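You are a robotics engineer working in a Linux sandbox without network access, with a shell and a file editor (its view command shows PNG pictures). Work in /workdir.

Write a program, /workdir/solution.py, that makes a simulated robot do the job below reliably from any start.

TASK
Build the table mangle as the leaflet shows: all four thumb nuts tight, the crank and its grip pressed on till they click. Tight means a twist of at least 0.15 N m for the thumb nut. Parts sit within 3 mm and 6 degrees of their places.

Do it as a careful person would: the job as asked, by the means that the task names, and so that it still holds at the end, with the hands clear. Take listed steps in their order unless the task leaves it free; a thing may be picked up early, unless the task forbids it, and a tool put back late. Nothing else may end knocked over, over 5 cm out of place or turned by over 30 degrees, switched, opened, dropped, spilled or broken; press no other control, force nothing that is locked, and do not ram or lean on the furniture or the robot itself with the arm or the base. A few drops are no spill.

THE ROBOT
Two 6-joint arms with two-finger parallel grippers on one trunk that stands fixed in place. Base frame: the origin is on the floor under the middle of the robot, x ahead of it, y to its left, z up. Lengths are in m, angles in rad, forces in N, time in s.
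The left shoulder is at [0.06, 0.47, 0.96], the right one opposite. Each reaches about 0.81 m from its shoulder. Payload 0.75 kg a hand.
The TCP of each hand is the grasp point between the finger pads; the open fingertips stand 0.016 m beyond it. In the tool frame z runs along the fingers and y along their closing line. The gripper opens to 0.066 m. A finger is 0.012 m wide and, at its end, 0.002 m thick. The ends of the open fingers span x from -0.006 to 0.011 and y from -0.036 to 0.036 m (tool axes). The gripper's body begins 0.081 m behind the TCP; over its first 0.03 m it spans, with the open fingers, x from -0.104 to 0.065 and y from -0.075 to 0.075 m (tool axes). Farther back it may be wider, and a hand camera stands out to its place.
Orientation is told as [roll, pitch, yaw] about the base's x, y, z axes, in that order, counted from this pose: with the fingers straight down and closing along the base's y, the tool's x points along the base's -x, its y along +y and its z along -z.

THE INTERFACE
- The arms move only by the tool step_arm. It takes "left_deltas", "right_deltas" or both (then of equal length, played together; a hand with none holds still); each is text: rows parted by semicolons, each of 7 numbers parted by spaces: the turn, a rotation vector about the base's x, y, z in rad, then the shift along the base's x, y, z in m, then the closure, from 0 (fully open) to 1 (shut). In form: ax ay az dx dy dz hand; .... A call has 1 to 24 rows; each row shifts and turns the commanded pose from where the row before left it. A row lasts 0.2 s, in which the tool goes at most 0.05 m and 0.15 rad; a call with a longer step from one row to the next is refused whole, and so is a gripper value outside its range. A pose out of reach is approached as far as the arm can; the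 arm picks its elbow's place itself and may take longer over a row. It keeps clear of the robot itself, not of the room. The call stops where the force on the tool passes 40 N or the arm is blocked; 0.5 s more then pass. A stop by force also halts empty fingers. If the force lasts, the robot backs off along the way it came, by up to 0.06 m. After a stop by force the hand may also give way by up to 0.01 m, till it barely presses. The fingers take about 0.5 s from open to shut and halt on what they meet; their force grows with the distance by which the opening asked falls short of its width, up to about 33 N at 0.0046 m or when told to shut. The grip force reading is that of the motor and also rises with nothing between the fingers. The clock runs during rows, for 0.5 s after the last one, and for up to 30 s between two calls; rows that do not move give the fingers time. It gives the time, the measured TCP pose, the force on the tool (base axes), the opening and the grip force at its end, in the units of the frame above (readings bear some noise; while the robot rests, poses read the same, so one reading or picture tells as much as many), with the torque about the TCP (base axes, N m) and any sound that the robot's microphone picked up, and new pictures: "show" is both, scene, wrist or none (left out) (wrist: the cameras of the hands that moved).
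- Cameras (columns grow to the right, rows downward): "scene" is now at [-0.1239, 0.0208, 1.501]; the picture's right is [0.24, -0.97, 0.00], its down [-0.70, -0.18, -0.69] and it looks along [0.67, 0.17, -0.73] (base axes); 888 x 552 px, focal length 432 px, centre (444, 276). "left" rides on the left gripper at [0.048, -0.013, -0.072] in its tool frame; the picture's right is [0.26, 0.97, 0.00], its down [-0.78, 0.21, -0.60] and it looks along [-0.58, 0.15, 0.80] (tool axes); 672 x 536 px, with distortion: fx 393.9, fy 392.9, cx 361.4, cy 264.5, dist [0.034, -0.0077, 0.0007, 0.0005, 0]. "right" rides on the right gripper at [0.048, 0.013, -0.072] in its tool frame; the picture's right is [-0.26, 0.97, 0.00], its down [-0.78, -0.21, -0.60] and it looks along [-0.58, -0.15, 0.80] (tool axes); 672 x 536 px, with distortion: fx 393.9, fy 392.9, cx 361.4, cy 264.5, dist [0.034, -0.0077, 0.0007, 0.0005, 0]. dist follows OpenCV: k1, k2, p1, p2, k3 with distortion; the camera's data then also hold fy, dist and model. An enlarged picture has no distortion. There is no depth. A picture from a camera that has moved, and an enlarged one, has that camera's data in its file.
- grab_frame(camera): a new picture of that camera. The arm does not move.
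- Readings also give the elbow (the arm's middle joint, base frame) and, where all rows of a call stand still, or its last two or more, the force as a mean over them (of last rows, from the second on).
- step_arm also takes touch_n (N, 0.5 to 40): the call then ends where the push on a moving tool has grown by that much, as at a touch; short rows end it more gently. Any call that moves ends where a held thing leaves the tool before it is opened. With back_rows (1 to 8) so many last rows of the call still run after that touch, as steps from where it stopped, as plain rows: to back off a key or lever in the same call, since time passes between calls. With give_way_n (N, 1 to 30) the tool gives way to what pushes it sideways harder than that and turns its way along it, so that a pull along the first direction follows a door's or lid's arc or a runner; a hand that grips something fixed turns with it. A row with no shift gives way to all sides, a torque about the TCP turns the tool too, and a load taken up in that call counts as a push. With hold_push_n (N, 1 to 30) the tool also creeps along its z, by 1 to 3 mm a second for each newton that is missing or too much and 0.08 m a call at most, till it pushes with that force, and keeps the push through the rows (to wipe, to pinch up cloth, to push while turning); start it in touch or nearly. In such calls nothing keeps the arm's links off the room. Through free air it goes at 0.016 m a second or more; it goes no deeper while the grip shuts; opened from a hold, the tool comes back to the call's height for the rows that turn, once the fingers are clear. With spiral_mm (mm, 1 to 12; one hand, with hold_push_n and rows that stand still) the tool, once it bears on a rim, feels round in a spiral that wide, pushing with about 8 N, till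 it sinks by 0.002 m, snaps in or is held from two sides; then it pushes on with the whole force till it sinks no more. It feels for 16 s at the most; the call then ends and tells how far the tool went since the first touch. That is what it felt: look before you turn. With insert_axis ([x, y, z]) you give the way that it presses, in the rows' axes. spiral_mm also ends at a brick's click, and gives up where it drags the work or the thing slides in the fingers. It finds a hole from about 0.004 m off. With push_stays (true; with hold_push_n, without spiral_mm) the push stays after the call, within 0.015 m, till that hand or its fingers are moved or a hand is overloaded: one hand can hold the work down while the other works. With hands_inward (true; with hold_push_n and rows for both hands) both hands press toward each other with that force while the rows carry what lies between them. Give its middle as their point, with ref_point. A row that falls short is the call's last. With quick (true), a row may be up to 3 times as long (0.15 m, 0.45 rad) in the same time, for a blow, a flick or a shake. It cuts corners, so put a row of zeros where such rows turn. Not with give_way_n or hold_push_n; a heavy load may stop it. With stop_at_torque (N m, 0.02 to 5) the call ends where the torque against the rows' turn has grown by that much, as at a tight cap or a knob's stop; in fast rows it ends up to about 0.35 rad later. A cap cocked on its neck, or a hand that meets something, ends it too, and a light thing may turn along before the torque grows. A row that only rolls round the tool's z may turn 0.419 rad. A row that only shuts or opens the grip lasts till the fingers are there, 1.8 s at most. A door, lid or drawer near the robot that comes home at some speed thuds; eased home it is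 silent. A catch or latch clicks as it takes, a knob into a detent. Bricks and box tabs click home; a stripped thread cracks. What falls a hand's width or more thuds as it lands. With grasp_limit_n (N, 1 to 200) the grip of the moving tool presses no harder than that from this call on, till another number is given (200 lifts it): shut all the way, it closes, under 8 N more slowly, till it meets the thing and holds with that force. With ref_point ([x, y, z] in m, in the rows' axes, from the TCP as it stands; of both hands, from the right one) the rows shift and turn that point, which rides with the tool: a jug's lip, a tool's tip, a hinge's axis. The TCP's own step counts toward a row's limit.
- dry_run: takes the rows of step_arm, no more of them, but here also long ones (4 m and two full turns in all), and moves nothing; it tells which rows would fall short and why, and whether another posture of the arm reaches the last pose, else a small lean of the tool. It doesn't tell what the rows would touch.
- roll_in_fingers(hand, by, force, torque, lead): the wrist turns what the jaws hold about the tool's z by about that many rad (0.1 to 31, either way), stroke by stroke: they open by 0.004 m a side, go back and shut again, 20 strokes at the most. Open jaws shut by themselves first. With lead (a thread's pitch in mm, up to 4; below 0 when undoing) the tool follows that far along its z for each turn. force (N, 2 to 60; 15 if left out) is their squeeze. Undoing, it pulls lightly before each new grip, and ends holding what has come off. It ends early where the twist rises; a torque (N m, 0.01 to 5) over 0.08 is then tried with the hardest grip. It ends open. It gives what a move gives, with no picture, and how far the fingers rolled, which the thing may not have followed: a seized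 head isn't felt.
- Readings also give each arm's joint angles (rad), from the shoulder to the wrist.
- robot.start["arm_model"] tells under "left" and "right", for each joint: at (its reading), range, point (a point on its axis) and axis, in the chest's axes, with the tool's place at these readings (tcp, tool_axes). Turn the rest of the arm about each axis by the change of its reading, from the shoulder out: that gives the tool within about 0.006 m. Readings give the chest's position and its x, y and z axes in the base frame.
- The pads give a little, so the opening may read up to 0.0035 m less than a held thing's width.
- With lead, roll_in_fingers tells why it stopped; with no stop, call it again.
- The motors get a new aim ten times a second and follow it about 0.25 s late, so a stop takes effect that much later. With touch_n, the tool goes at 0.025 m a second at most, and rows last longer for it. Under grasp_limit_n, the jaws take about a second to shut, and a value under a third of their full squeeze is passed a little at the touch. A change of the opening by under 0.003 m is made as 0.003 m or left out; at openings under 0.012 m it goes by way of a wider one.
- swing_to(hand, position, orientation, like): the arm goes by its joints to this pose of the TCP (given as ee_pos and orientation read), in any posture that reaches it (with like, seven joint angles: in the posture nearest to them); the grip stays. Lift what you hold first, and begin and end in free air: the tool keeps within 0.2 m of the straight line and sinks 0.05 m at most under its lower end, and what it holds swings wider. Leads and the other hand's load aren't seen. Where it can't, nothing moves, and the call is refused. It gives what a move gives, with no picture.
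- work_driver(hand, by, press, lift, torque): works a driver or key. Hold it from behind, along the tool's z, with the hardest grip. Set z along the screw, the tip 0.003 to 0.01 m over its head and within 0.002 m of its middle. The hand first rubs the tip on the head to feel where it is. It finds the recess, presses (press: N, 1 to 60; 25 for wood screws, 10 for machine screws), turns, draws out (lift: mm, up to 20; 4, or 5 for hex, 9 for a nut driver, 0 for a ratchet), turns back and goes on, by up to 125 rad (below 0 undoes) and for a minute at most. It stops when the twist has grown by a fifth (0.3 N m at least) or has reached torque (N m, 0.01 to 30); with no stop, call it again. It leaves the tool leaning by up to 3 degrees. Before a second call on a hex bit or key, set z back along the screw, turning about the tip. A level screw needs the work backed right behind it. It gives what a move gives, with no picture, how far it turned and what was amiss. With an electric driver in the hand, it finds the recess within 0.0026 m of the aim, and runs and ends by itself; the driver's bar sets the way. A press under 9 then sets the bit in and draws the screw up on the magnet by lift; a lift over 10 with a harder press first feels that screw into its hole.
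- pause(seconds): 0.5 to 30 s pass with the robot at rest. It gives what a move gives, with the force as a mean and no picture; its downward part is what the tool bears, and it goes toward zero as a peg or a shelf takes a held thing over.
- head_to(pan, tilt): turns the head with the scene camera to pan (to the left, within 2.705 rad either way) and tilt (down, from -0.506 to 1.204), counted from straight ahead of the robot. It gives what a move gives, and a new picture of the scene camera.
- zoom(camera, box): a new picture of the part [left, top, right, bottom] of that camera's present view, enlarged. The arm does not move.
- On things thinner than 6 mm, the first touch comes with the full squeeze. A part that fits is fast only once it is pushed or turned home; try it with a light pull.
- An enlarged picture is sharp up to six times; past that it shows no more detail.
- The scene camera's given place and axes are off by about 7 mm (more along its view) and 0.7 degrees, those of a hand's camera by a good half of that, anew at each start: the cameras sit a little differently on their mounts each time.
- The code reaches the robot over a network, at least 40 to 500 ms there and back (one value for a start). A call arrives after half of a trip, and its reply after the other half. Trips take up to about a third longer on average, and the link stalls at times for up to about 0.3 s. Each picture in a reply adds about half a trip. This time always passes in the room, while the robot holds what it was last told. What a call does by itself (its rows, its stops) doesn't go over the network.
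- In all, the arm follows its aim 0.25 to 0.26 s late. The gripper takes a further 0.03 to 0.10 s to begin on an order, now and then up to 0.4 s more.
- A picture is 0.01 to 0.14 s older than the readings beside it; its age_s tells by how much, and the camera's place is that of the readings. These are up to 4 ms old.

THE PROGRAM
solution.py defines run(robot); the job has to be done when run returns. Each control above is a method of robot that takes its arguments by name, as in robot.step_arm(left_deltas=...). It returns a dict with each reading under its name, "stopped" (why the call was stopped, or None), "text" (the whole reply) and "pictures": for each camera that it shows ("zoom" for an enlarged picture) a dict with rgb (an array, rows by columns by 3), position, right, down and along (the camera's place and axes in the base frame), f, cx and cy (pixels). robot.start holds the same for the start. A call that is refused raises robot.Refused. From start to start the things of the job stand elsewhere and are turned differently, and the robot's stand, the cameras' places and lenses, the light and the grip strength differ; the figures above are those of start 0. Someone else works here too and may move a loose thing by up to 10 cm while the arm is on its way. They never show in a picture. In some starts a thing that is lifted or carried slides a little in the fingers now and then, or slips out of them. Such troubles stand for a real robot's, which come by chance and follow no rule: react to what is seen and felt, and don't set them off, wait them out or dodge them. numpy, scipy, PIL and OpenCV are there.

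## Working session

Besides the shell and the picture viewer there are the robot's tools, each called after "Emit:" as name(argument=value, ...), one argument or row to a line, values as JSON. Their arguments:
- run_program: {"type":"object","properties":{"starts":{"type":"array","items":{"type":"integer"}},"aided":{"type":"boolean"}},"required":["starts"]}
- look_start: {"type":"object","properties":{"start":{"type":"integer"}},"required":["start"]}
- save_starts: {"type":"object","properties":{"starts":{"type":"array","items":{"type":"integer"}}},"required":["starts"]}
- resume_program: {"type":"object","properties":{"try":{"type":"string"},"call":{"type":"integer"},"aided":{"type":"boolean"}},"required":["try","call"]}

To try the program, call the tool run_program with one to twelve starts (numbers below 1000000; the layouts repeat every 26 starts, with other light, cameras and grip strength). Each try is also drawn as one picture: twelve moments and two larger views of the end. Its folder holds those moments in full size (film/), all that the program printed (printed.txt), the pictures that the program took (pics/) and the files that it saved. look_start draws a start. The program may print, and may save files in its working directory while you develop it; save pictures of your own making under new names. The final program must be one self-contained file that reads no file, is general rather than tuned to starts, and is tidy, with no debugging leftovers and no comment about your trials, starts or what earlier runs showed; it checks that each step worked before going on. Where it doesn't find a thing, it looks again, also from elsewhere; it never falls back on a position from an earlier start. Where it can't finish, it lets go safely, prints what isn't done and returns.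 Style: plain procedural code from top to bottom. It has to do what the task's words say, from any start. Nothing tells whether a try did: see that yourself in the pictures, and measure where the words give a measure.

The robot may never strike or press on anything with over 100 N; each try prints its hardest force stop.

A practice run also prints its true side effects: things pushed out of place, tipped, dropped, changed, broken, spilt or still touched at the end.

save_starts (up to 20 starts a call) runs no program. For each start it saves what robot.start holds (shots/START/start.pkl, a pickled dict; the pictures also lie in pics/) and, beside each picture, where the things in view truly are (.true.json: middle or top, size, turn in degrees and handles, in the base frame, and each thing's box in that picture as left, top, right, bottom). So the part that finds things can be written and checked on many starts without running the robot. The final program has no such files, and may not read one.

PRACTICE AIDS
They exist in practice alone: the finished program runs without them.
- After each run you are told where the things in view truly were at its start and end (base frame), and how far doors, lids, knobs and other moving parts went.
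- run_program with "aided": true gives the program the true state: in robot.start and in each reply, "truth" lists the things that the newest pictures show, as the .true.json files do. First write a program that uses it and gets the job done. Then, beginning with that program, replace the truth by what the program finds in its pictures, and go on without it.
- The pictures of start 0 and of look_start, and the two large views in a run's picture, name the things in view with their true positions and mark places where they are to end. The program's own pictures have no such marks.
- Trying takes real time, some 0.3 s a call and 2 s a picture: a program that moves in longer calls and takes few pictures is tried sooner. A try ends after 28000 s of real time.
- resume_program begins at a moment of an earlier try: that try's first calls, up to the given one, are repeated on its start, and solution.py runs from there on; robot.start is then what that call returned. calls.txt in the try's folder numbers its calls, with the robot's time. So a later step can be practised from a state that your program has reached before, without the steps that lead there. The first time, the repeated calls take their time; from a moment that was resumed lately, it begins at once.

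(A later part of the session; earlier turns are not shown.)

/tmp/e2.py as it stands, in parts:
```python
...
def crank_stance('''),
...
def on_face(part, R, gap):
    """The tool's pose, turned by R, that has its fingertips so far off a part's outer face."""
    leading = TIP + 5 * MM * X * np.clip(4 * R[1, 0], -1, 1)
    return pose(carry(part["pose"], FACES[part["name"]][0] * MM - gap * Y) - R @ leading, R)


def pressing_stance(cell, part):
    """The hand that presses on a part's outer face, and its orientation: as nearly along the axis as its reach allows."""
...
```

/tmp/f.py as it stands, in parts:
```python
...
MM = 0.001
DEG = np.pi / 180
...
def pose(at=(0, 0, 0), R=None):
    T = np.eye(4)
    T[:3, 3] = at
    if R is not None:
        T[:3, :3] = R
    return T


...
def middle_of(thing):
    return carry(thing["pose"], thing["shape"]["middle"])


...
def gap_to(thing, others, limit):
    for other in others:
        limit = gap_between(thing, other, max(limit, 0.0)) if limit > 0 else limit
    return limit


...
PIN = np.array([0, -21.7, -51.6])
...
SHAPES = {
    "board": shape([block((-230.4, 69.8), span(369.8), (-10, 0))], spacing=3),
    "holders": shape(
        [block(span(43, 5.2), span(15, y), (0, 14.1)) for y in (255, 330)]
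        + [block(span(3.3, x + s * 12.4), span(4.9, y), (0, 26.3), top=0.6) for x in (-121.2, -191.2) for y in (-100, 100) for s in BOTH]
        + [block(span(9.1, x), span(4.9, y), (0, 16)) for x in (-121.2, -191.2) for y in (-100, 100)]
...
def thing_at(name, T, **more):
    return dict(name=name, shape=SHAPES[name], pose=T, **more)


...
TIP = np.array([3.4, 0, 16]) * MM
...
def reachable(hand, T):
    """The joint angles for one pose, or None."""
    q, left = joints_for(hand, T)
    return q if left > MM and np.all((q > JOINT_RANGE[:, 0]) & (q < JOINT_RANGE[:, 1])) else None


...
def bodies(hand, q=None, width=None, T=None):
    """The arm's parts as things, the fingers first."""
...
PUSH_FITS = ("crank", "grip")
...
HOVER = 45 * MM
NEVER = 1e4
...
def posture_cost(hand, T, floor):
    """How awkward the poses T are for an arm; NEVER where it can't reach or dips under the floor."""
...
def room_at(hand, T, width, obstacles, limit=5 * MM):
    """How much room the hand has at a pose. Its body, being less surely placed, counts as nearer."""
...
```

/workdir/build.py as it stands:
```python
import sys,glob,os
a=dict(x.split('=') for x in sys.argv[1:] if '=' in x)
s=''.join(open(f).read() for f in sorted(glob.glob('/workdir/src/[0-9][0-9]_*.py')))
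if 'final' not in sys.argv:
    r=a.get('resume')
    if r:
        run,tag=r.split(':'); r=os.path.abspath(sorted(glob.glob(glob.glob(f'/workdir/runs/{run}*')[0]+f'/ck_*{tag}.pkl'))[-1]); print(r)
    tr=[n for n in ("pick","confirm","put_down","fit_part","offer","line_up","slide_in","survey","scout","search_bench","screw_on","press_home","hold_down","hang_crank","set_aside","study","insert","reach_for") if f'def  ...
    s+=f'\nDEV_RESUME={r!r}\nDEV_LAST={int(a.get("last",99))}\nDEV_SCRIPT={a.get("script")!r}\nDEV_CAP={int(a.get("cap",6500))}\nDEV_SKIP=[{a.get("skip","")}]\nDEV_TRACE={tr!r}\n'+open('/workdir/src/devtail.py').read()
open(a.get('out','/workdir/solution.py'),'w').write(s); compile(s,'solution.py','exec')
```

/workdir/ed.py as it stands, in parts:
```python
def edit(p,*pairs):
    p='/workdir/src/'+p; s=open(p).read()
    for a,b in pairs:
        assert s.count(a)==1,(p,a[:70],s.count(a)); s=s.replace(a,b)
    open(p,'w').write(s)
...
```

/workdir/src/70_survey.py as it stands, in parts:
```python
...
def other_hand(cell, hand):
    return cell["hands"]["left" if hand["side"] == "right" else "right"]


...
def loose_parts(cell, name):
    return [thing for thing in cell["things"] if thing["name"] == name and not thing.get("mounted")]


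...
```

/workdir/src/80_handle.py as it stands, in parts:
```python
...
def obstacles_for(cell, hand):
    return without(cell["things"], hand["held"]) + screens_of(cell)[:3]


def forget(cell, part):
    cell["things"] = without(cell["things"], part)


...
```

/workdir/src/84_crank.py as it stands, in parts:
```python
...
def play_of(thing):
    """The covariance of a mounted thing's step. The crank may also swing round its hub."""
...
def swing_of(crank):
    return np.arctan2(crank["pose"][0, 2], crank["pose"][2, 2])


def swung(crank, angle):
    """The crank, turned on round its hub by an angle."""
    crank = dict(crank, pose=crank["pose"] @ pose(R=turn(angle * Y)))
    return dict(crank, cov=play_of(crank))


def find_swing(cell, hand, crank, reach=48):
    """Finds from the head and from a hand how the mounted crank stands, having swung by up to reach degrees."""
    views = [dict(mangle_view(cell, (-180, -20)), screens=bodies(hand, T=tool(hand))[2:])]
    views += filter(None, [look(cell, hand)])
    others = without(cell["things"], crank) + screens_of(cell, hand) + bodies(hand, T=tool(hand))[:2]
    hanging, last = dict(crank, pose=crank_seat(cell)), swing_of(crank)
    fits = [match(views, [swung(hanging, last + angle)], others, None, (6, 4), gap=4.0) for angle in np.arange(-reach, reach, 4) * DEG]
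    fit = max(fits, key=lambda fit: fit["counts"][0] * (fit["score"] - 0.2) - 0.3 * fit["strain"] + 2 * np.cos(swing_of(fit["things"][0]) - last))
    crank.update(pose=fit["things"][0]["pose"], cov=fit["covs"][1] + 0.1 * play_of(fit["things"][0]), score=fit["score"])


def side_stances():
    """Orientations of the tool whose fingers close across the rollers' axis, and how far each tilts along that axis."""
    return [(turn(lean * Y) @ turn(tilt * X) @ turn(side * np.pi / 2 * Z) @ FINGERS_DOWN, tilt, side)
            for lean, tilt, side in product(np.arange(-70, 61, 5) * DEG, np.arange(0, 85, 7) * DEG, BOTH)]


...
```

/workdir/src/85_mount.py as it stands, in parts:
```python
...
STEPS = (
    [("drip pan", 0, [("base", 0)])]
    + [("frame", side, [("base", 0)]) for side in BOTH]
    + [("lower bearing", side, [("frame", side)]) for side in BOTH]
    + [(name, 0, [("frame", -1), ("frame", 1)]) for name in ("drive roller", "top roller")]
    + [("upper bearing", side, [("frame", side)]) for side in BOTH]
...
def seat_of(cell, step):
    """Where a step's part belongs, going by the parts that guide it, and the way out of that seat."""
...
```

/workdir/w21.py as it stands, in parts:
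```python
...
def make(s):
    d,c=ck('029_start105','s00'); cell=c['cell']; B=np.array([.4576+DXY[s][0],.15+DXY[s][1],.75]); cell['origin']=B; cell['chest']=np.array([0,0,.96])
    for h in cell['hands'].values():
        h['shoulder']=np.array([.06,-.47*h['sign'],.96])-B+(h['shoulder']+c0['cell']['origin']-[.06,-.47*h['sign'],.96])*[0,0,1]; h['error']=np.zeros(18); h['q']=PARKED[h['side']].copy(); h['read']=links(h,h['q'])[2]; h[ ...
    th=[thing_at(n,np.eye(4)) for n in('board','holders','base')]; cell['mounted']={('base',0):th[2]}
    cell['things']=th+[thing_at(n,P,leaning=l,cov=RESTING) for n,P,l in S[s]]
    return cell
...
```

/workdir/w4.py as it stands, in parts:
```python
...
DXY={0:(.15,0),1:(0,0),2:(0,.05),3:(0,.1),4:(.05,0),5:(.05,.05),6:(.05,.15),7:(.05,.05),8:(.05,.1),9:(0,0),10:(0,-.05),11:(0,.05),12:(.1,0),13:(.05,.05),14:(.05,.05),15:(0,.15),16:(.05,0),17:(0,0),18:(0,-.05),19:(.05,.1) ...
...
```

```bash
cd /workdir && cat dv.py && cat w16.py && cat w23.py && (python w21.py 0 12 24 15 18 & python w21.py 3 23 6 22 16; wait)
```

```text
from dev import *
import time
os.system('python build.py out=/tmp/s.py'); V={}; exec(open('/tmp/s.py').read(),V); globals().update({k:v for k,v in V.items() if k[0]!='_'})
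def ck(run,tag): 
    d=glob.glob(f'runs/{run}*')[0]; return d,dload(sorted(glob.glob(d+f'/ck_*{tag}.pkl'))[-1])
def pics(d): return sorted(glob.glob(d+'/pics/*.png'),key=lambda f:int(os.path.basename(f).split('_')[0]))
from dv import *
d,c=ck('028_start4','s17'); cell=c['cell']; hand=cell['hands']['right']; crank=cell['mounted']['crank',0]
hanging=dict(crank,pose=crank_seat(cell))
sh={k:h['shoulder'].copy() for k,h in cell['hands'].items()}
for dx,dy in ((.05,0),(.15,0),(.15,-.05),(0,.15),(.05,.15),(0,-.05),(.1,.1)):
    for k,h in cell['hands'].items(): h['shoulder']=sh[k]-[dx-.05,dy,0]
    out=[]
    for sw,hd,w,shp in ((-135,17,7.8,'crank'),(-90,17,7.8,'crank'),(-45,17,7.8,'crank'),(90,17,7.8,'crank'),(135,17,7.8,'crank'),(10,26,22,'crank with grip'),(-10,26,22,'crank with grip')):
        t=time.time(); crank.update(swung(dict(hanging,shape=SHAPES[shp]),sw*DEG)); h,st,poses=crank_stance(cell,crank,(PIN-hd*Y)*MM,w*MM)
        out.append(h and '%d>%d %s %s %.0fs'%(sw,round(swing_of(st[-1])/DEG),h['side'][0],(np.round(poses[0][:3,2]*10).astype(int).tolist(),int(np.sign(poses[0][1,0]))),time.time()-t))
    g=loose_parts(cell,'grip')[0]; rr=[]
    for sw in ():
        crank['pose']=swung(hanging,sw*DEG)['pose'];  r=plan(cell,g,goals_of(cell,STEPS[17])); rr.append(r and (sw,r['hand']['side'][0],round(float(r['cost']),1),r['stretches']))
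    print(dx,dy,out,'\n   ',rr)
from dv import *
from w4 import survey as wsurvey, DXY
REG=pickle.load(open('reg.pkl','rb')); S=pickle.load(open('scenes.pkl','rb')); ims=[]; lab=[]
name=os.environ.get('N','crank'); k=int(os.environ.get('K',2))
inner=V['identify']; calls=[]
def ident(view,n,pixel,*a,**kw):
    t=time.time(); r=inner(view,n,pixel,*a,**kw); calls.append('%s:%.2f%s'%(np.round(pixel).astype(int),r['rating'] if r else -1,'L' if r and r['leaning'] else '')); return r
V['identify']=ident
for s in [int(a) for a in sys.argv[1:]] or REG:
    B,T,vs=wsurvey(s); t=time.time(); calls.clear()
    for v,P in zip(vs,REG[s]): v['pose']=P; v['rides']=False
    th=[thing_at(n,np.eye(4)) for n in('board','holders','base')]+[thing_at(n,P,leaning=l,cov=RESTING) for n,P,l in S[s] if n!=name]
    sc=[thing_at(n,np.eye(4)) for n in('table','leaflet')]+[thing_at('platform',pose(np.array([0,0,.96])-B))]; n0=len(th)
    find_parts([vs[k]],th,sc); new=th[n0:]
    print(s,'%.1fs'%(time.time()-t),[(mm(middle_of(y)).round().tolist(),round(y['rating'],2),y['leaning']) for y in new],[(mm(middle_of(x)).round().tolist(),x['tilt']) for x in T if x['name']==name],*calls,flush=True)
    if new: ims.append(overlay(V,vs[k],new,s=190,crop='auto',gap=2.5)); lab.append(s)
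sheet(ims,cols=8,labels=lab)
3 0:0l 1:0l 2:0l 3:2l 4:2l 5:0l 6:0l 7:0l 8:0l 9:0l 10:0l 11:1l 12:0l 13:0l 14:1l 15:1l 16:5l 17:1r 4s
0 0:8rl 1:3l 2:0l 3:7l 4:2l 5:0l 6:0l 7:2l 8:1l 9:4l 10:6rl 11:4l 12:1l 13:1l 14:3r 15:6rl 16:18rr 17:3r 6s
23 0:2r 1:2l 2:0l 3:4l 4:2l 5:0l 6:0l 7:2l 8:1l 9:1r 10:6rl 11:1l 12:1l 13:1l 14:1r 15:16rrl 16:11r 17:1r 11s
12 0:7l 1:1l 2:0l 3:3l 4:11ll 5:0l 6:0l 7:1l 8:1l 9:1l 10:6rl 11:2l 12:1l 13:0l 14:1r 15:6rl 16:14rr 17:1r 9s
6 0:0l 1:0l 2:0l 3:2l 4:2l 5:0l 6:0l 7:0l 8:1l 9:0l 10:0l 11:0l 12:0l 13:0l 14:0l 15:0l 16:14ll 17:3l 7s
24 0:7rl 1:3l 2:0l 3:11ll 4:12ll 5:0l 6:1l 7:10ll 8:1l 9:15rrl 10:7rl 11:5l 12:2r 13:1l 14:1r 15:6rl 16:15rr 17:1r 9s
15 0:0l 1:0l 2:0l 3:2l 4:3l 5:0l 6:0l 7:0l 8:0l 9:0l 10:9rl 11:1l 12:0l 13:0l 14:0l 15:0l 16:4r 17:2l 5s
22 0:1l 1:0l 2:0l 3:2l 4:6l 5:0l 6:0l 7:1l 8:0l 9:0l 10:0l 11:1l 12:1l 13:0l 14:0l 15:2l 16:18rl(8s) 17:10rl 13s
18 0:1r 1:1l 2:0l 3:3l 4:2l 5:0l 6:0l 7:1l 8:3l 9:1r 10:8rl 11:0l 12:1l 13:1l 14:1r 15:2l 16:8r 17:1r 10s
16 0:1l 1:0l 2:0l 3:2l 4:5l 5:0l 6:0l 7:1l 8:0l 9:6rl 10:6rl 11:1l 12:1l 13:0l 14:1r 15:6rl 16:10lr 17:1r 6s
```

```bash
cd /workdir && cat > w25.py <<'EOF'
from w21 import *
seen=set()
for s in sorted(S):
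    if DXY[s] in seen: continue
    seen.add(DXY[s]); cell=make(s); out=[]; t0=time.time()
    for i,step in enumerate(STEPS):
        parts=loose_parts(cell,step[0])
        if parts: part=parts[0]
        else: part=thing_at(step[0],np.eye(4)); cell['things'].append(part)
        part.update(pose=seat_of(cell,step)[0],mounted=True); cell['mounted'][step[:2]]=part
        if step[0] in PUSH_FITS:
            seat=part['pose']; part['pose']=pose(-3*MM*Y)@seat
            h,R=pressing_stance(cell,part); part['pose']=seat
            out.append('%s %s'%(step[0],h and (h['side'][0],np.round(R[:,2]*10).astype(int).tolist(),np.round(R[:,0]*10).astype(int).tolist())))
            if h:
                helper=other_hand(cell,h); bar=cell['mounted']['top bar',0]; obstacles=obstacles_for(cell,helper)
                point = middle_of(bar) + np.array([0, -35 * helper["sign"], 13]) * MM
                poses = [pose(point - R_ @ TIP, R_) for R_, tilt, _ in side_stances() if tilt == 0]; ok=None
                for T in sorted(poses, key=lambda T: posture_cost(helper, pose(HOVER * Z) @ T, 0)):
                    if posture_cost(helper, np.array([T, pose(HOVER * Z) @ T]), 0).max() < NEVER and room_at(helper, pose(10 * MM * Z) @ T, 0, obstacles) > 3 * MM:
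                        q=reachable(h,on_face(part,R,5*MM)); mine=bodies(h,q,13*MM)
                        ok=(np.round(T[:3,2]*10).astype(int).tolist(), round(min(gap_to(b,mine,.05) for b in bodies(helper,reachable(helper,T),0)[:5])*1000)); break
                out.append('hold %s'%(ok,))
            if step[0]=='crank':
                for sw in (-135,-60,60,135):
                    part.update(swung(dict(part,pose=seat),sw*DEG)); hh,st,poses=crank_stance(cell,part,(PIN-17*Y)*MM,7.8*MM); out.append(hh and '%d>%d%s'%(sw,round(swing_of(st[-1])/DEG),hh['side'][0]))
                part['pose']=seat
    crank=cell['mounted']['crank',0]; forget(cell,cell['mounted']['grip',0]); crank['shape']=SHAPES['crank with grip']; seat=crank['pose']
    for sw in (-12,12):
        crank.update(swung(dict(crank,pose=seat),sw*DEG)); hh,st,poses=crank_stance(cell,crank,(PIN-26*Y)*MM,22*MM); out.append(hh and '%d>%d%s'%(sw,round(swing_of(st[-1])/DEG),hh['side'][0]))
    print(s,DXY[s],*out,'%.0fs'%(time.time()-t0),flush=True)
EOF
python w25.py
```

```text
0 (0.15, 0) crank ('r', [4, 9, -3], [-7, 5, 5]) hold ([5, 0, -9], 50) -135>-68r -60>-30r 60>0r 135>0r grip ('r', [3, 8, -6], [3, -7, -7]) hold ([5, 0, -9], 50) -12>0r 12>0r 4s
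1 (0, 0) crank ('r', [0, 9, -3], [0, 3, 9]) hold ([0, 0, -10], 50) -135>0r -60>0r 60>0r 135>0r grip ('r', [-1, 8, -5], [-2, -6, -8]) hold ([0, 0, -10], 50) -12>0r 12>0r 4s
2 (0, 0.05) crank ('r', [0, 9, -3], [-1, 3, 9]) hold ([0, 0, -10], 50) -135>0r -60>0r 60>0r 135>0r grip ('r', [-1, 8, -5], [-2, -6, -8]) hold ([0, 0, -10], 50) -12>0r 12>0r 3s
3 (0, 0.1) crank ('r', [0, 9, -3], [-1, 3, 9]) hold ([0, 0, -10], 50) -135>0l -60>0l 60>0r 135>0r grip ('r', [-1, 8, -6], [-1, -6, -8]) hold ([0, 0, -10], 50) -12>0r 12>0r 3s
4 (0.05, 0) crank ('r', [0, 9, -3], [-1, 3, 9]) hold ([2, 0, -10], 50) -135>0r -60>0r 60>0r 135>0r grip ('r', [-1, 8, -5], [-2, -6, -8]) hold ([2, 0, -10], 50) -12>0r 12>0r 3s
5 (0.05, 0.05) crank ('r', [0, 9, -3], [-1, 3, 9]) hold ([0, 0, -10], 50) -135>0r -60>0r 60>0r 135>0r grip ('r', [0, 8, -6], [-1, -6, -8]) hold ([0, 0, -10], 50) -12>0r 12>0r 3s
6 (0.05, 0.15) crank ('l', [7, 6, -5], [-5, 8, 3]) hold None -135>0l -60>0l 60>0l 135>0l grip ('l', [6, 4, -7], [-2, 9, 3]) hold None -12>0l 12>0l 3s
8 (0.05, 0.1) crank ('r', [2, 9, -2], [-7, 3, 7]) hold ([0, 0, -10], 50) -135>0l -60>0l 60>0l 135>0l grip ('r', [1, 8, -5], [2, -6, -8]) hold ([0, 0, -10], 50) -12>0l 12>0r 3s
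10 (0, -0.05) crank ('r', [0, 9, -3], [0, 3, 9]) hold ([1, 0, -10], 50) -135>0r -60>0r 60>0r 135>0r grip ('r', [-1, 8, -5], [-2, -6, -8]) hold ([1, 0, -10], 50) -12>0r 12>0r 4s
12 (0.1, 0) crank ('r', [1, 9, -4], [-2, 5, 9]) hold ([3, 0, -9], 50) -135>0r -60>0r 60>0r 135>0r grip ('r', [0, 8, -6], [1, -6, -8]) hold ([3, 0, -9], 50) -12>0r 12>0r 3s
15 (0, 0.15) crank ('r', [3, 9, -4], [-5, 5, 7]) hold ([0, 0, -10], 50) -135>0l -60>0l 60>0l 135>0l grip ('r', [1, 8, -5], [2, -6, -8]) hold ([0, 0, -10], 50) -12>0l 12>0l 3s
22 (0.1, 0.1) crank ('l', [7, 2, -6], [-2, 10, 2]) hold None -135>-68l -60>-30l 60>0l 135>0l grip ('l', [8, 1, -6], [-1, 10, 1]) hold None -12>0l 12>0l 4s
23 (0.05, -0.05) crank ('r', [0, 9, -3], [-1, 3, 9]) hold ([3, 0, -9], 50) -135>0r -60>0r 60>0r 135>0r grip ('r', [-1, 8, -5], [-2, -6, -8]) hold ([3, 0, -9], 50) -12>0r 12>0r 3s
24 (0.15, -0.05) crank ('r', [2, 9, -4], [-4, 5, 8]) hold ([6, 0, -8], 50) -135>0r -60>0r 60>0r 135>0r grip ('r', [2, 8, -5], [3, -6, -8]) hold ([6, 0, -8], 50) -12>0r 12>0r 3s
```

```bash
cd /workdir && grep -h "=== STEP\|END real" runs/029_start105/log.txt; ls runs/029_start105/pics | wc -l; cat st.py; cat lg.py
```

```text
  24   78  === STEP 0 ('drip pan', 0) real 124 cpu 30
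 170  250  === STEP 1 ('frame', -1) real 367 cpu 47
 208  304  === STEP 2 ('frame', 1) real 439 cpu 51
 241  348  === STEP 3 ('lower bearing', -1) real 496 cpu 54
 278  408  === STEP 4 ('lower bearing', 1) real 571 cpu 59
 318  467  === STEP 5 ('drive roller', 0) real 652 cpu 65
 380  545  === STEP 6 ('top roller', 0) real 769 cpu 74
 496  700  === STEP 7 ('upper bearing', -1) real 988 cpu 93
 533  759  === STEP 8 ('upper bearing', 1) real 1065 cpu 100
 573  820  === STEP 9 ('buffer', -1) real 1140 cpu 104
 656  958  === STEP 10 ('buffer', 1) real 1323 cpu 115
 751 1116  === STEP 11 ('top bar', 0) real 1536 cpu 128
 804 1191  === STEP 12 ('thumb nut', (-1, 1)) real 1644 cpu 140
 925 1448  === STEP 13 ('thumb nut', (1, 1)) real 2046 cpu 151
1018 1655  === STEP 14 ('thumb nut', (-1, -1)) real 2410 cpu 159
1130 1905  === STEP 15 ('thumb nut', (1, -1)) real 2835 cpu 168
1217 2113  === STEP 16 ('crank', 0) real 3240 cpu 176
1508 2572  === STEP 17 ('grip', 0) real 4309 cpu 233
1799 2943  END real 5386 cpu 287
1112
import sys,glob,re
for d in sorted(glob.glob(f'/workdir/runs/{sys.argv[1]}*')):
    L=open(d+'/log.txt').read().split('\n'); out=[]; cur=None
    for l in L:
        m=re.search(r'^\s*(\d+).*=== STEP (\d+)',l)
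        if m: cur=[f's{m[2]}@{m[1]}']; out.append(cur); continue
        if cur is None: cur=['pre']; out.append(cur)
        for k,t in (('pick = False','pickF'),('slide_in = False','slideF'),('fit_part = False','fitF'),('PUT_DOWN','relay'),('SURVEY','survey'),('STOPPED','STOP'),('LOST','LOST'),('s None','noplan'),('Traceback','CRASH'),('seated False','unseated'),('screw_on = False','screwF'),('press_on = False','pressF'),('SLIP','slip'),('DROP','drop')):
            if k in l and not (t=='survey' and cur[0]=='pre'): cur.append(t)
    def fmt(c):
        r=[]
        for t in c[1:]:
            if r and r[-1][0]==t: r[-1][1]+=1
            else: r.append([t,1])
        return c[0]+('['+' '.join(t+(str(n) if n>1 else '') for t,n in r)+']' if r else '')
    print(d.split('/')[-1],' '.join(map(fmt,out)),'|',L[-2][:50])
import sys,glob,re
d=glob.glob(f'/workdir/runs/{sys.argv[1]}*')[0]; a,b=int(sys.argv[2]),int(sys.argv[3]); pat=sys.argv[4] if len(sys.argv)>4 else ''
for l in open(d+'/log.txt'):
    try: n=int(l[:5])
    except: 
        if a<=n<=b: print(l.rstrip())
        continue
    if a<=n<=b and re.search(pat,l):
        l=l[:5]+l[10:].strip(); l=re.sub(r'\[\s+','[',l); l=re.sub(r'\s+\]',']',l); l=re.sub(r'\s+',' ',l); l=re.sub(r'(?<![\d])-?0\.(?!\d)','0',l); l=re.sub(r'\| \w[\w ]* 0.00/0 \[.*?\] \[.*?\]','',l)
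        l=re.sub(r'\[(-?0(\.[012])? ?){3}\]','~',l); l=re.sub(r' F \[.*?\]','',l) if len(sys.argv)<6 else l; l=re.sub(r' \d+\.\ds','',l)
        print(l[:200])
```

```bash
cd /workdir && cat ed.py && python - <<'EOF'
from ed import *
edit('84_crank.py',('''    crank.update(pose=fit["things"][0]["pose"], cov=fit["covs"][1] + 0.1 * play_of(fit["things"][0]), score=fit["score"])
''','''    crank.update(pose=fit["things"][0]["pose"], cov=fit["covs"][1] + 0.1 * play_of(fit["things"][0]), score=fit["score"])
    if fit["score"] < 0.33 and reach < 180:
        find_swing(cell, hand, crank, 180)
'''))
EOF
sed -i "s/('press_on = False','pressF')/('press_home = False','pressF'),('STUDY','study'),('SEARCH_BENCH','search'),('SET_ASIDE','aside'),('HOLD_DOWN','hold'),('HANG_CRANK','hang')/" st.py
python build.py skip=12,13,14,15 cap=4200 && python chk.py
```

```text
def edit(p,*pairs):
    p='/workdir/src/'+p; s=open(p).read()
    for a,b in pairs:
        assert s.count(a)==1,(p,a[:70],s.count(a)); s=s.replace(a,b)
    open(p,'w').write(s)
def between(p,a,b,new):
    p='/workdir/src/'+p; s=open(p).read(); i=s.index(a); j=s.index(b,i+1) if b else len(s)
    open(p,'w').write(s[:i]+new+s[j:])
undefined top y
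undefined top x
undefined top s
undefined top t
undefined top z
undefined top back
undefined top cost
undefined top pinch
undefined top side
undefined top name
undefined top stud
unused local outline height
unused local outline x0
unused local outline x1
unused local outline y0
unused local outline y1
unused local outline keep
unused local rod axis
unused local rod at
unused local mark normal
unused local frame_leg side
unused local pan hull
unused local finger side
unused local spins axis
unused local around axis
unused local around width
unused local around depth
unused local around cost
unused local lying_turns count
unused local edge_candidates line
unused local edge_candidates image
unused local edge_candidates tangents
unused local edge_fields blur
unused local edge_fields power
unused local search pivot
unused local search sign
unused local missing things
unused local steps_between hand
unused local correct chosen
unused local screens_of but
unused local without these
unused local arm_room cell
unused local joint_line hand
unused local joint_line a
unused local joint_line b
unused local travel point
unused local corners_of y
unused local corners_of z
unused local views_round distance
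unused local loose_parts name
unused local set_up y
unused local swing_room R
unused local find_swing views
unused local find_swing others
unused local find_swing hanging
unused local crank_stance handle
unused local crank_stance R
unused local hang_crank start
unused local goals_of depth
unused local goals_of seat
unused local goals_of way
unused local guides_of cell
unused local rub radius
unused local rub way
unused local rub T
unused local find_in_seat way
unused local find_in_seat others
unused []
2458 lines
```

Emit:
run_program(
  starts=[130,152,137,105],
)

```text
start 130: the program ran to its end; ended at 1380 s after 950 calls; force stops 2, the hardest at 46 N; side effects: mangle buffer1 is still touched; picture: runs/030_start130/film.png
truly, at the start (base frame, m): drip pan middle [0.618, -0.075, 0.76], turned -90.0 degrees; side frame middle [0.613, 0.405, 0.829], turned -90.0 degrees; lower bearing middle [0.541, 0.471, 0.761], turned 23.0 degrees; upper bearing middle [0.445, 0.404, 0.766], turned -168.0 degrees; rubber buffer middle [0.473, -0.047, 0.759], turned 48.0 degrees; side frame middle [0.613, 0.48, 0.829], turned -90.0 degrees; lower bearing middle [0.488, 0.474, 0.761], turned -94.0 degrees; upper bearing middle [0.428, 0.48, 0.766], turned -90.0 degrees; rubber buffer middle [0.533, -0.072, 0.759], turned 163.0 degrees; drive roller middle [0.417, 0.14, 0.774], turned 0.0 degrees; top roller middle [0.487, 0.15, 0.774], turned 0.0 degrees; top bar middle [0.528, 0.33, 0.763], turned 0.0 degrees; thumb nut middle [0.394, -0.208, 0.757], turned 5.0 degrees; thumb nut middle [0.524, 0.009, 0.757], turned 42.0 degrees; thumb nut middle [0.503, -0.145, 0.757], turned 124.0 degrees; thumb nut middle [0.394, -0.104, 0.757], turned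 98.0 degrees
truly, at the end (base frame, m): drip pan middle [0.608, 0.147, 0.776], turned -90.0 degrees; side frame middle [0.612, 0.052, 0.847], turned -90.0 degrees; lower bearing middle [0.611, 0.053, 0.815], turned 90.0 degrees; upper bearing middle [0.614, 0.051, 0.885], turned -90.0 degrees; rubber buffer middle [0.473, -0.047, 0.759], turned 48.0 degrees; side frame middle [0.609, 0.244, 0.845], turned -90.0 degrees; lower bearing middle [0.608, 0.244, 0.813], turned 91.0 degrees; upper bearing middle [0.608, 0.244, 0.883], turned 90.0 degrees; rubber buffer middle [0.627, 0.047, 0.921], turned 91.0 degrees; drive roller middle [0.61, 0.14, 0.827], turned 0.0 degrees; top roller middle [0.611, 0.149, 0.867], turned 0.0 degrees; top bar middle [0.528, 0.33, 0.763], turned 0.0 degrees; thumb nut middle [0.394, -0.208, 0.757], turned 5.0 degrees; thumb nut middle [0.524, 0.009, 0.757], turned 42.0 degrees; thumb nut middle [0.503, -0.145, 0.757], turned 124.0 degrees; thumb nut middle [0.394, -0.104, 0.757], turned 98.0 degrees
Not done from 9 ('buffer', -1)

start 152: the program ran to its end; ended at 1498 s after 970 calls; force stops 0; side effects: none; picture: runs/030_start152/film.png
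truly, at the start (base frame, m): drip pan middle [0.568, 0.025, 0.76], turned -90.0 degrees; side frame middle [0.563, 0.505, 0.829], turned -90.0 degrees; lower bearing middle [0.348, 0.498, 0.761], turned -19.0 degrees; upper bearing middle [0.342, 0.423, 0.766], turned -177.0 degrees; rubber buffer middle [0.432, 0.099, 0.759], turned 84.0 degrees; side frame middle [0.563, 0.58, 0.829], turned -90.0 degrees; upper bearing middle [0.365, 0.609, 0.766], turned 21.0 degrees; rubber buffer middle [0.409, 0.013, 0.759], turned -20.0 degrees; drive roller middle [0.367, 0.241, 0.774], turned 0.0 degrees; top roller middle [0.437, 0.25, 0.774], turned 0.0 degrees; top bar middle [0.478, 0.43, 0.763], turned 0.0 degrees; thumb nut middle [0.335, -0.014, 0.757], turned -65.0 degrees; thumb nut middle [0.508, -0.098, 0.757], turned 84.0 degrees; thumb nut middle [0.351, 0.057, 0.757], turned -144.0 degrees; thumb nut middle [0.424, -0.037, 0.757], turned -29.0 degrees; crank middle [0.57, -0.097, 0.773], turned -180.0 degrees
truly, at the end (base frame, m): drip pan middle [0.557, 0.251, 0.776], turned -90.0 degrees; side frame middle [0.558, 0.155, 0.845], turned -90.0 degrees; lower bearing middle [0.558, 0.156, 0.813], turned 90.0 degrees; upper bearing middle [0.558, 0.347, 0.883], turned -90.0 degrees; rubber buffer middle [0.558, 0.155, 0.899], turned 90.0 degrees; side frame middle [0.557, 0.346, 0.845], turned -90.0 degrees; lower bearing middle [0.558, 0.346, 0.813], turned -90.0 degrees; upper bearing middle [0.558, 0.156, 0.883], turned 90.0 degrees; rubber buffer middle [0.557, 0.346, 0.899], turned 90.0 degrees; drive roller middle [0.557, 0.243, 0.826], turned 0.0 degrees; top roller middle [0.558, 0.252, 0.866], turned 0.0 degrees; top bar middle [0.557,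 0.251, 0.922], turned -90.0 degrees; thumb nut middle [0.335, -0.014, 0.757], turned -65.0 degrees; thumb nut middle [0.508, -0.098, 0.757], turned 84.0 degrees; thumb nut middle [0.351, 0.057, 0.757], turned -144.0 degrees; thumb nut middle [0.424, -0.037, 0.757], turned -29.0 degrees
CRASH KeyError(('thumb nut', (-1, 1)))

start 137: the program ran to its end; ended at 1287 s after 797 calls; force stops 0; side effects: none; picture: runs/030_start137/film.png
truly, at the start (base frame, m): drip pan middle [0.518, -0.025, 0.76], turned -90.0 degrees; side frame middle [0.513, 0.455, 0.829], turned -90.0 degrees; lower bearing middle [0.288, 0.38, 0.761], turned -176.0 degrees; upper bearing middle [0.319, 0.575, 0.761], turned -15.0 degrees; rubber buffer middle [0.338, 0.033, 0.759], turned -126.0 degrees; side frame middle [0.513, 0.53, 0.829], turned -90.0 degrees; lower bearing middle [0.379, 0.529, 0.761], turned -159.0 degrees; upper bearing middle [0.322, 0.509, 0.766], turned -169.0 degrees; rubber buffer middle [0.364, -0.183, 0.748], turned -2.0 degrees; drive roller middle [0.317, 0.19, 0.774], turned 0.0 degrees; top roller middle [0.387, 0.2, 0.774], turned 0.0 degrees; top bar middle [0.428, 0.38, 0.763], turned 0.0 degrees; thumb nut middle [0.291, -0.138, 0.757], turned -72.0 degrees; thumb nut middle [0.352, -0.054, 0.757], turned 38.0 degrees; thumb nut middle [0.449, -0.18, 0.75], turned 0.0 degrees; thumb nut middle [0.407, -0.006, 0.757], turned -78.0 degrees
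truly, at the end (base frame, m): drip pan middle [0.508, 0.199, 0.776], turned -89.0 degrees; side frame middle [0.508, 0.105, 0.845], turned -90.0 degrees; lower bearing middle [0.508, 0.296, 0.813], turned -90.0 degrees; upper bearing middle [0.508, 0.296, 0.882], turned -90.0 degrees; rubber buffer middle [0.508, 0.104, 0.898], turned -88.0 degrees; side frame middle [0.508, 0.296, 0.845], turned -90.0 degrees; lower bearing middle [0.507, 0.105, 0.813], turned -90.0 degrees; upper bearing middle [0.508, 0.105, 0.882], turned -90.0 degrees; rubber buffer middle [0.509, 0.296, 0.898], turned -89.0 degrees; drive roller middle [0.507, 0.193, 0.826], turned 0.0 degrees; top roller middle [0.509, 0.202, 0.866], turned 0.0 degrees; top bar middle [0.509, 0.2, 0.922], turned -90.0 degrees; thumb nut middle [0.291, -0.138, 0.757], turned -72.0 degrees; thumb nut middle [0.352, -0.054, 0.757], turned 38.0 degrees; thumb nut middle [0.449, -0.18, 0.75], turned 0.0 degrees; thumb nut middle [0.407, -0.006, 0.757], turned -78.0 degrees
CRASH KeyError(('thumb nut', (-1, 1)))

start 105: the program ran to its end; ended at 1468 s after 988 calls; force stops 0; side effects: none; picture: runs/030_start105/film.png
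truly, at the start (base frame, m): drip pan middle [0.468, -0.075, 0.76], turned -90.0 degrees; side frame middle [0.463, 0.405, 0.829], turned -90.0 degrees; lower bearing middle [0.242, 0.323, 0.761], turned -5.0 degrees; upper bearing middle [0.26, 0.409, 0.766], turned -110.0 degrees; rubber buffer middle [0.256, -0.12, 0.759], turned 33.0 degrees; side frame middle [0.463, 0.48, 0.829], turned -90.0 degrees; lower bearing middle [0.358, 0.48, 0.761], turned -90.0 degrees; upper bearing middle [0.312, 0.457, 0.766], turned 91.0 degrees; rubber buffer middle [0.232, -0.211, 0.759], turned 78.0 degrees; drive roller middle [0.267, 0.141, 0.774], turned 0.0 degrees; top roller middle [0.337, 0.15, 0.774], turned 0.0 degrees; top bar middle [0.378, 0.33, 0.763], turned 0.0 degrees; thumb nut middle [0.283, -0.02, 0.757], turned -90.0 degrees; thumb nut middle [0.242, -0.044, 0.757], turned -9.0 degrees; thumb nut middle [0.278, -0.167, 0.757], turned 65.0 degrees; thumb nut middle [0.324, -0.184, 0.757], turned 119.0 degrees
truly, at the end (base frame, m): drip pan middle [0.458, 0.149, 0.776], turned -91.0 degrees; side frame middle [0.458, 0.246, 0.845], turned -90.0 degrees; lower bearing middle [0.458, 0.247, 0.813], turned 90.0 degrees; upper bearing middle [0.459, 0.056, 0.883], turned 90.0 degrees; rubber buffer middle [0.459, 0.246, 0.899], turned 90.0 degrees; side frame middle [0.458, 0.055, 0.845], turned -90.0 degrees; lower bearing middle [0.458, 0.056, 0.813], turned 90.0 degrees; upper bearing middle [0.459, 0.247, 0.883], turned 90.0 degrees; rubber buffer middle [0.459, 0.056, 0.899], turned 90.0 degrees; drive roller middle [0.458, 0.143, 0.826], turned 0.0 degrees; top roller middle [0.459, 0.153, 0.866], turned 0.0 degrees; top bar middle [0.459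, 0.151, 0.922], turned -90.0 degrees; thumb nut middle [0.283, -0.02, 0.757], turned -90.0 degrees; thumb nut middle [0.242, -0.044, 0.757], turned -9.0 degrees; thumb nut middle [0.278, -0.167, 0.757], turned 65.0 degrees; thumb nut middle [0.324, -0.184, 0.757], turned 119.0 degrees
CRASH KeyError(('thumb nut', (-1, 1)))
```

```bash
cd /workdir && python st.py 030 && grep -h "END real" runs/030*/log.txt
```

```text
030_start105 pre s0@24[pickF] s1@110 s2@146 s3@179 s4@223 s5@258 s6@323 s7@382 s8@418 s9@481[relay] s10@579[relay] s11@656 s16@706 s17@787[hang slideF CRASH] |  988 1466  END real 1967 cpu 169
030_start130 pre s0@24[relay STOP] s1@196 s2@243 s3@278[relay] s4@345 s5@388 s6@448 s7@546 s8@593 s9@636[pickF relay slideF2 fitF slideF2 fitF slideF STOP slideF fitF aside noplan aside noplan aside noplan] |  950 1380  END real 1859 cpu 123
030_start137 pre s0@23 s1@91 s2@125 s3@166 s4@203 s5@263 s6@323 s7@381 s8@429[study] s9@465 s10@509[relay] s11@586 s16@637 s17@718[hang CRASH] |  797 1285  END real 1571 cpu 127
030_start152 pre s0@25 s1@89 s2@124 s3@168 s4@207[study pickF study pickF study relay pickF] s5@284 s6@352 s7@424 s8@466 s9@505 s10@587 s11@642 s16@691[relay] s17@789[hang pickF study relay CRASH] |  970 1496  END real 1883 cpu 169
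 988 1466  END real 1967 cpu 169
 950 1380  END real 1859 cpu 123
 797 1285  END real 1571 cpu 127
 970 1496  END real 1883 cpu 169
```

View /workdir/runs/030_start152/film.png

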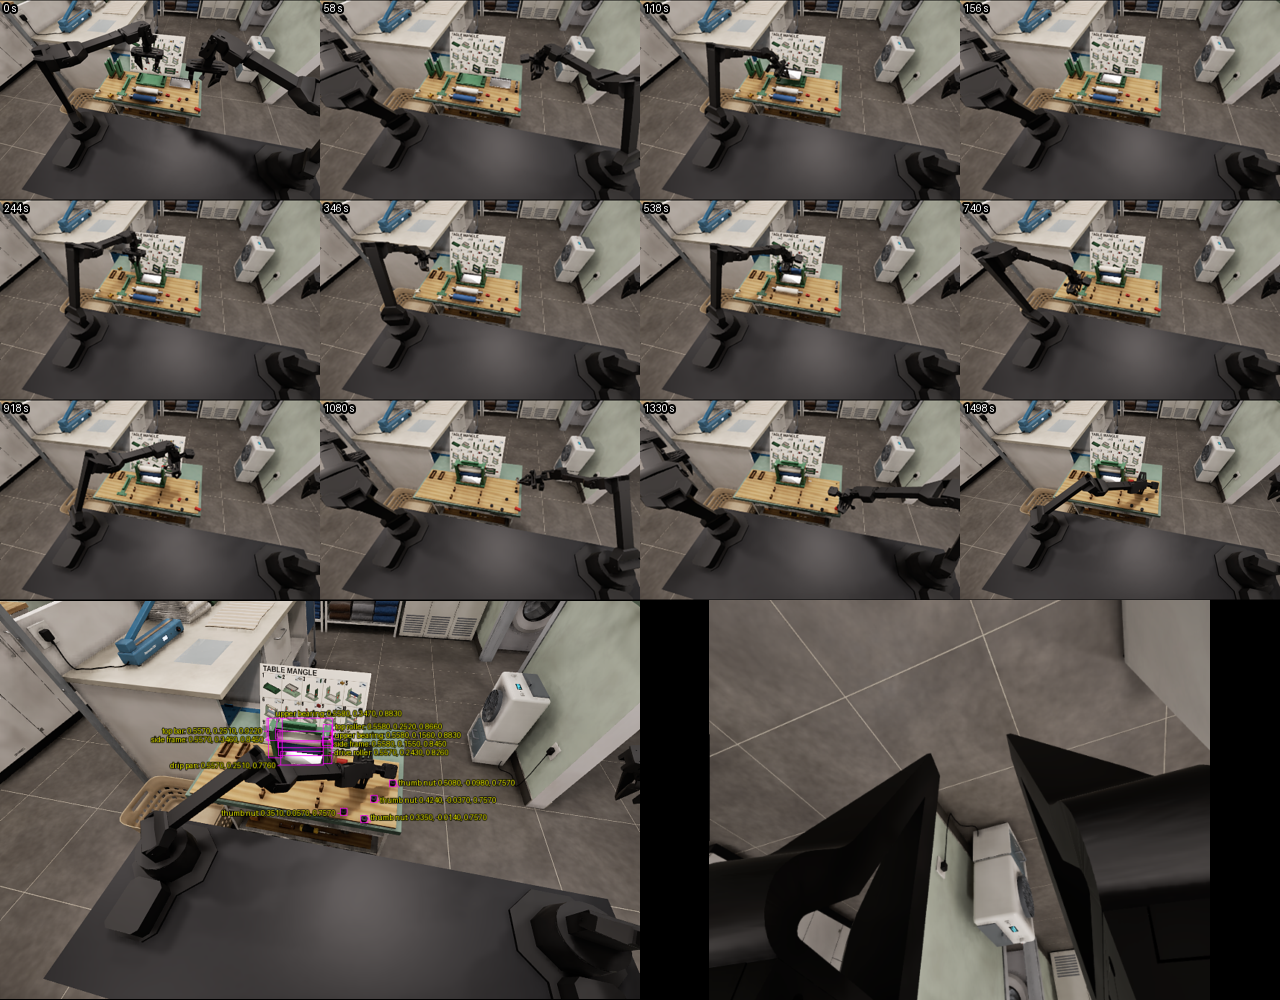

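```bash
cd /workdir && python lg.py 030_start137 637 800 'STEP|plan|push|swing|stance|slide_to|[A-Z]{4}|=|seated|TEXT' | cut -c1-170
```

```text
 637 seated True [-0.2 0.3 159.7] ~ seat [-0.9 0.2 159.2] [0 0 -0.3]
 637 fit_part = True
 637 === STEP 16 ('crank', 0) real 1161 cpu 102
 637 plan crank [35.4 -347.9 0.1] [-69.4 69.4 -70.3] right cost 3.4 n1 w22 z@pick [5. -1. -9.] z@stop [2. 9. -4.] goal
 637 PICK
 637 REACH_FOR
 640 CONFIRM
 641 confirm = True
 650 reach_for = True
 653 pick = True
 653 plan crank [34.9 -347.7 41.9] [-69.9 69.9 -69.] right cost 3.0 n1 w22 z@pick [5. -1. -9.] z@stop [2. 9. -5.] goal
 653 FIT_PART
 653 INSERT
 657 OFFER
 660 LINE_UP
 660 line_up = True
 663 LINE_UP
 673 line_up = True
 673 offer = True
 673 SLIDE_IN
 677 slide_to 8.0 True [0.3 -8.9 -0.6]
 681 slide_to 1.0 True [0.4 -1.1 -1.]
 682 push 4 [-3.2 -140. 78.9] [-5. -9. -2.]
 683 push 8 [-3.5 -138.9 79.7] [-3. -8. -4.]
 684 push 12 [-3.9 -136.7 81.7] [-8. -19. -4.]
 685 slide_in = True
 685 insert = True
 691 swing 134.5 -> -5.8 0.44 hub [-1.3 -115.6 76.] base [-0.3 0 0] ~
 691 PRESS_HOME
 691 stance ('right', array([0, 9., -3.]), array([-1., 3., 9.]))
 712 push 6 [0.8 -152.9 77.5] [3. -5. -4.]
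 713 push 10 [1.7 -151.7 79.9] [-9. -19. -2.]
 714 TEXT step_arm heard: snap
 714 push 14 [1.5 -149.9 81.9] [15. -5. -9.] snap
 718 swing -5.5 -> -1.1 0.61 hub [-0.6 -111.6 76.2] base [-0.3 0.1 0] ~
 718 press_home = True
 718 seated True [-0.6 -111.6 76.2] [0 -1.1 -0.4] seat [-1.3 -114.2 76.1] ~
 718 fit_part = True
 718 === STEP 17 ('grip', 0) real 1371 cpu 115
 718 HANG_CRANK
 718 hang_crank = True
 718 plan grip [-176.1 -335.5 11.4] [-0.5 -0.9 134.9] right cost 3.0 n1 w22 z@pick [1. -3. -10.] z@stop [7. 2. -7.] goal
 718 PICK
 718 REACH_FOR
 722 CONFIRM
 723 confirm = True
 731 reach_for = True
 734 pick = True
 734 plan grip [-174.5 -341.8 55.4] [-2.5 -1.2 136.4] right cost 2.4 n1 w22 z@pick [1. -3. -9.] z@stop [7. 2. -7.] goal
 734 FIT_PART
 734 INSERT
 738 OFFER
 741 LINE_UP
 741 line_up = True
 744 LINE_UP
 751 line_up = True
 751 offer = True
 751 SLIDE_IN
 755 slide_to 14.3 True [0.9 -13.5 1.6]
 759 slide_to 1.0 True [0.4 -1.7 1.6]
 760 push 4 [-9.6 -155.6 34.9] [2. -2. -5.]
 761 push 8 [-10.3 -154.5 35.5] [3. -3. -6.]
 762 push 12 [-10.4 -153.4 37.] [-8. -27. -6.]
 763 slide_in = True
 763 insert = True
 769 PRESS_HOME
 769 stance ('right', array([0, 8., -6.]), array([0, -6., -8.]))
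 789 push 6 [-1.5 -190.2 29.9] [16. 6. -9.]
 790 push 10 [-2.6 -189.1 30.] [14. -1. -9.]
 791 push 14 [-2.5 -188.7 31.] [6. -9. -8.]
 792 push 18 [-3.2 -187.5 32.4] [14. -8. -11.]
 793 TEXT step_arm heard: snap
 793 push 22 [-2.4 -186.1 35.1] [-3. -23. -5.] snap
 797 swing -0.8 -> -11.1 0.70 hub [-1.2 -111.4 75.8] base [-0.4 0.3 0] ~
 797 press_home = True
 797 seated True [-0.9 -136. 25.1] [0.1 -0.2 -0.4] seat [8.8 -132.8 25.1] [0.3 0 0]
 797 fit_part = True
  File "solution.py", line 2573, in run
    if index + 1 == len(STEPS): print("AMISS", finish(cell))
                                               ~~~~~~^^^^^^
  File "solution.py", line 2428, in finish
    crank, parts = cell["mounted"]["crank", 0], [cell["mounted"][step[:2]] for step in STEPS[:-1]]
                                                 ~~~~~~~~~~~~~~~^^^^^^^^^^
KeyError: ('thumb nut', (-1, 1))
```

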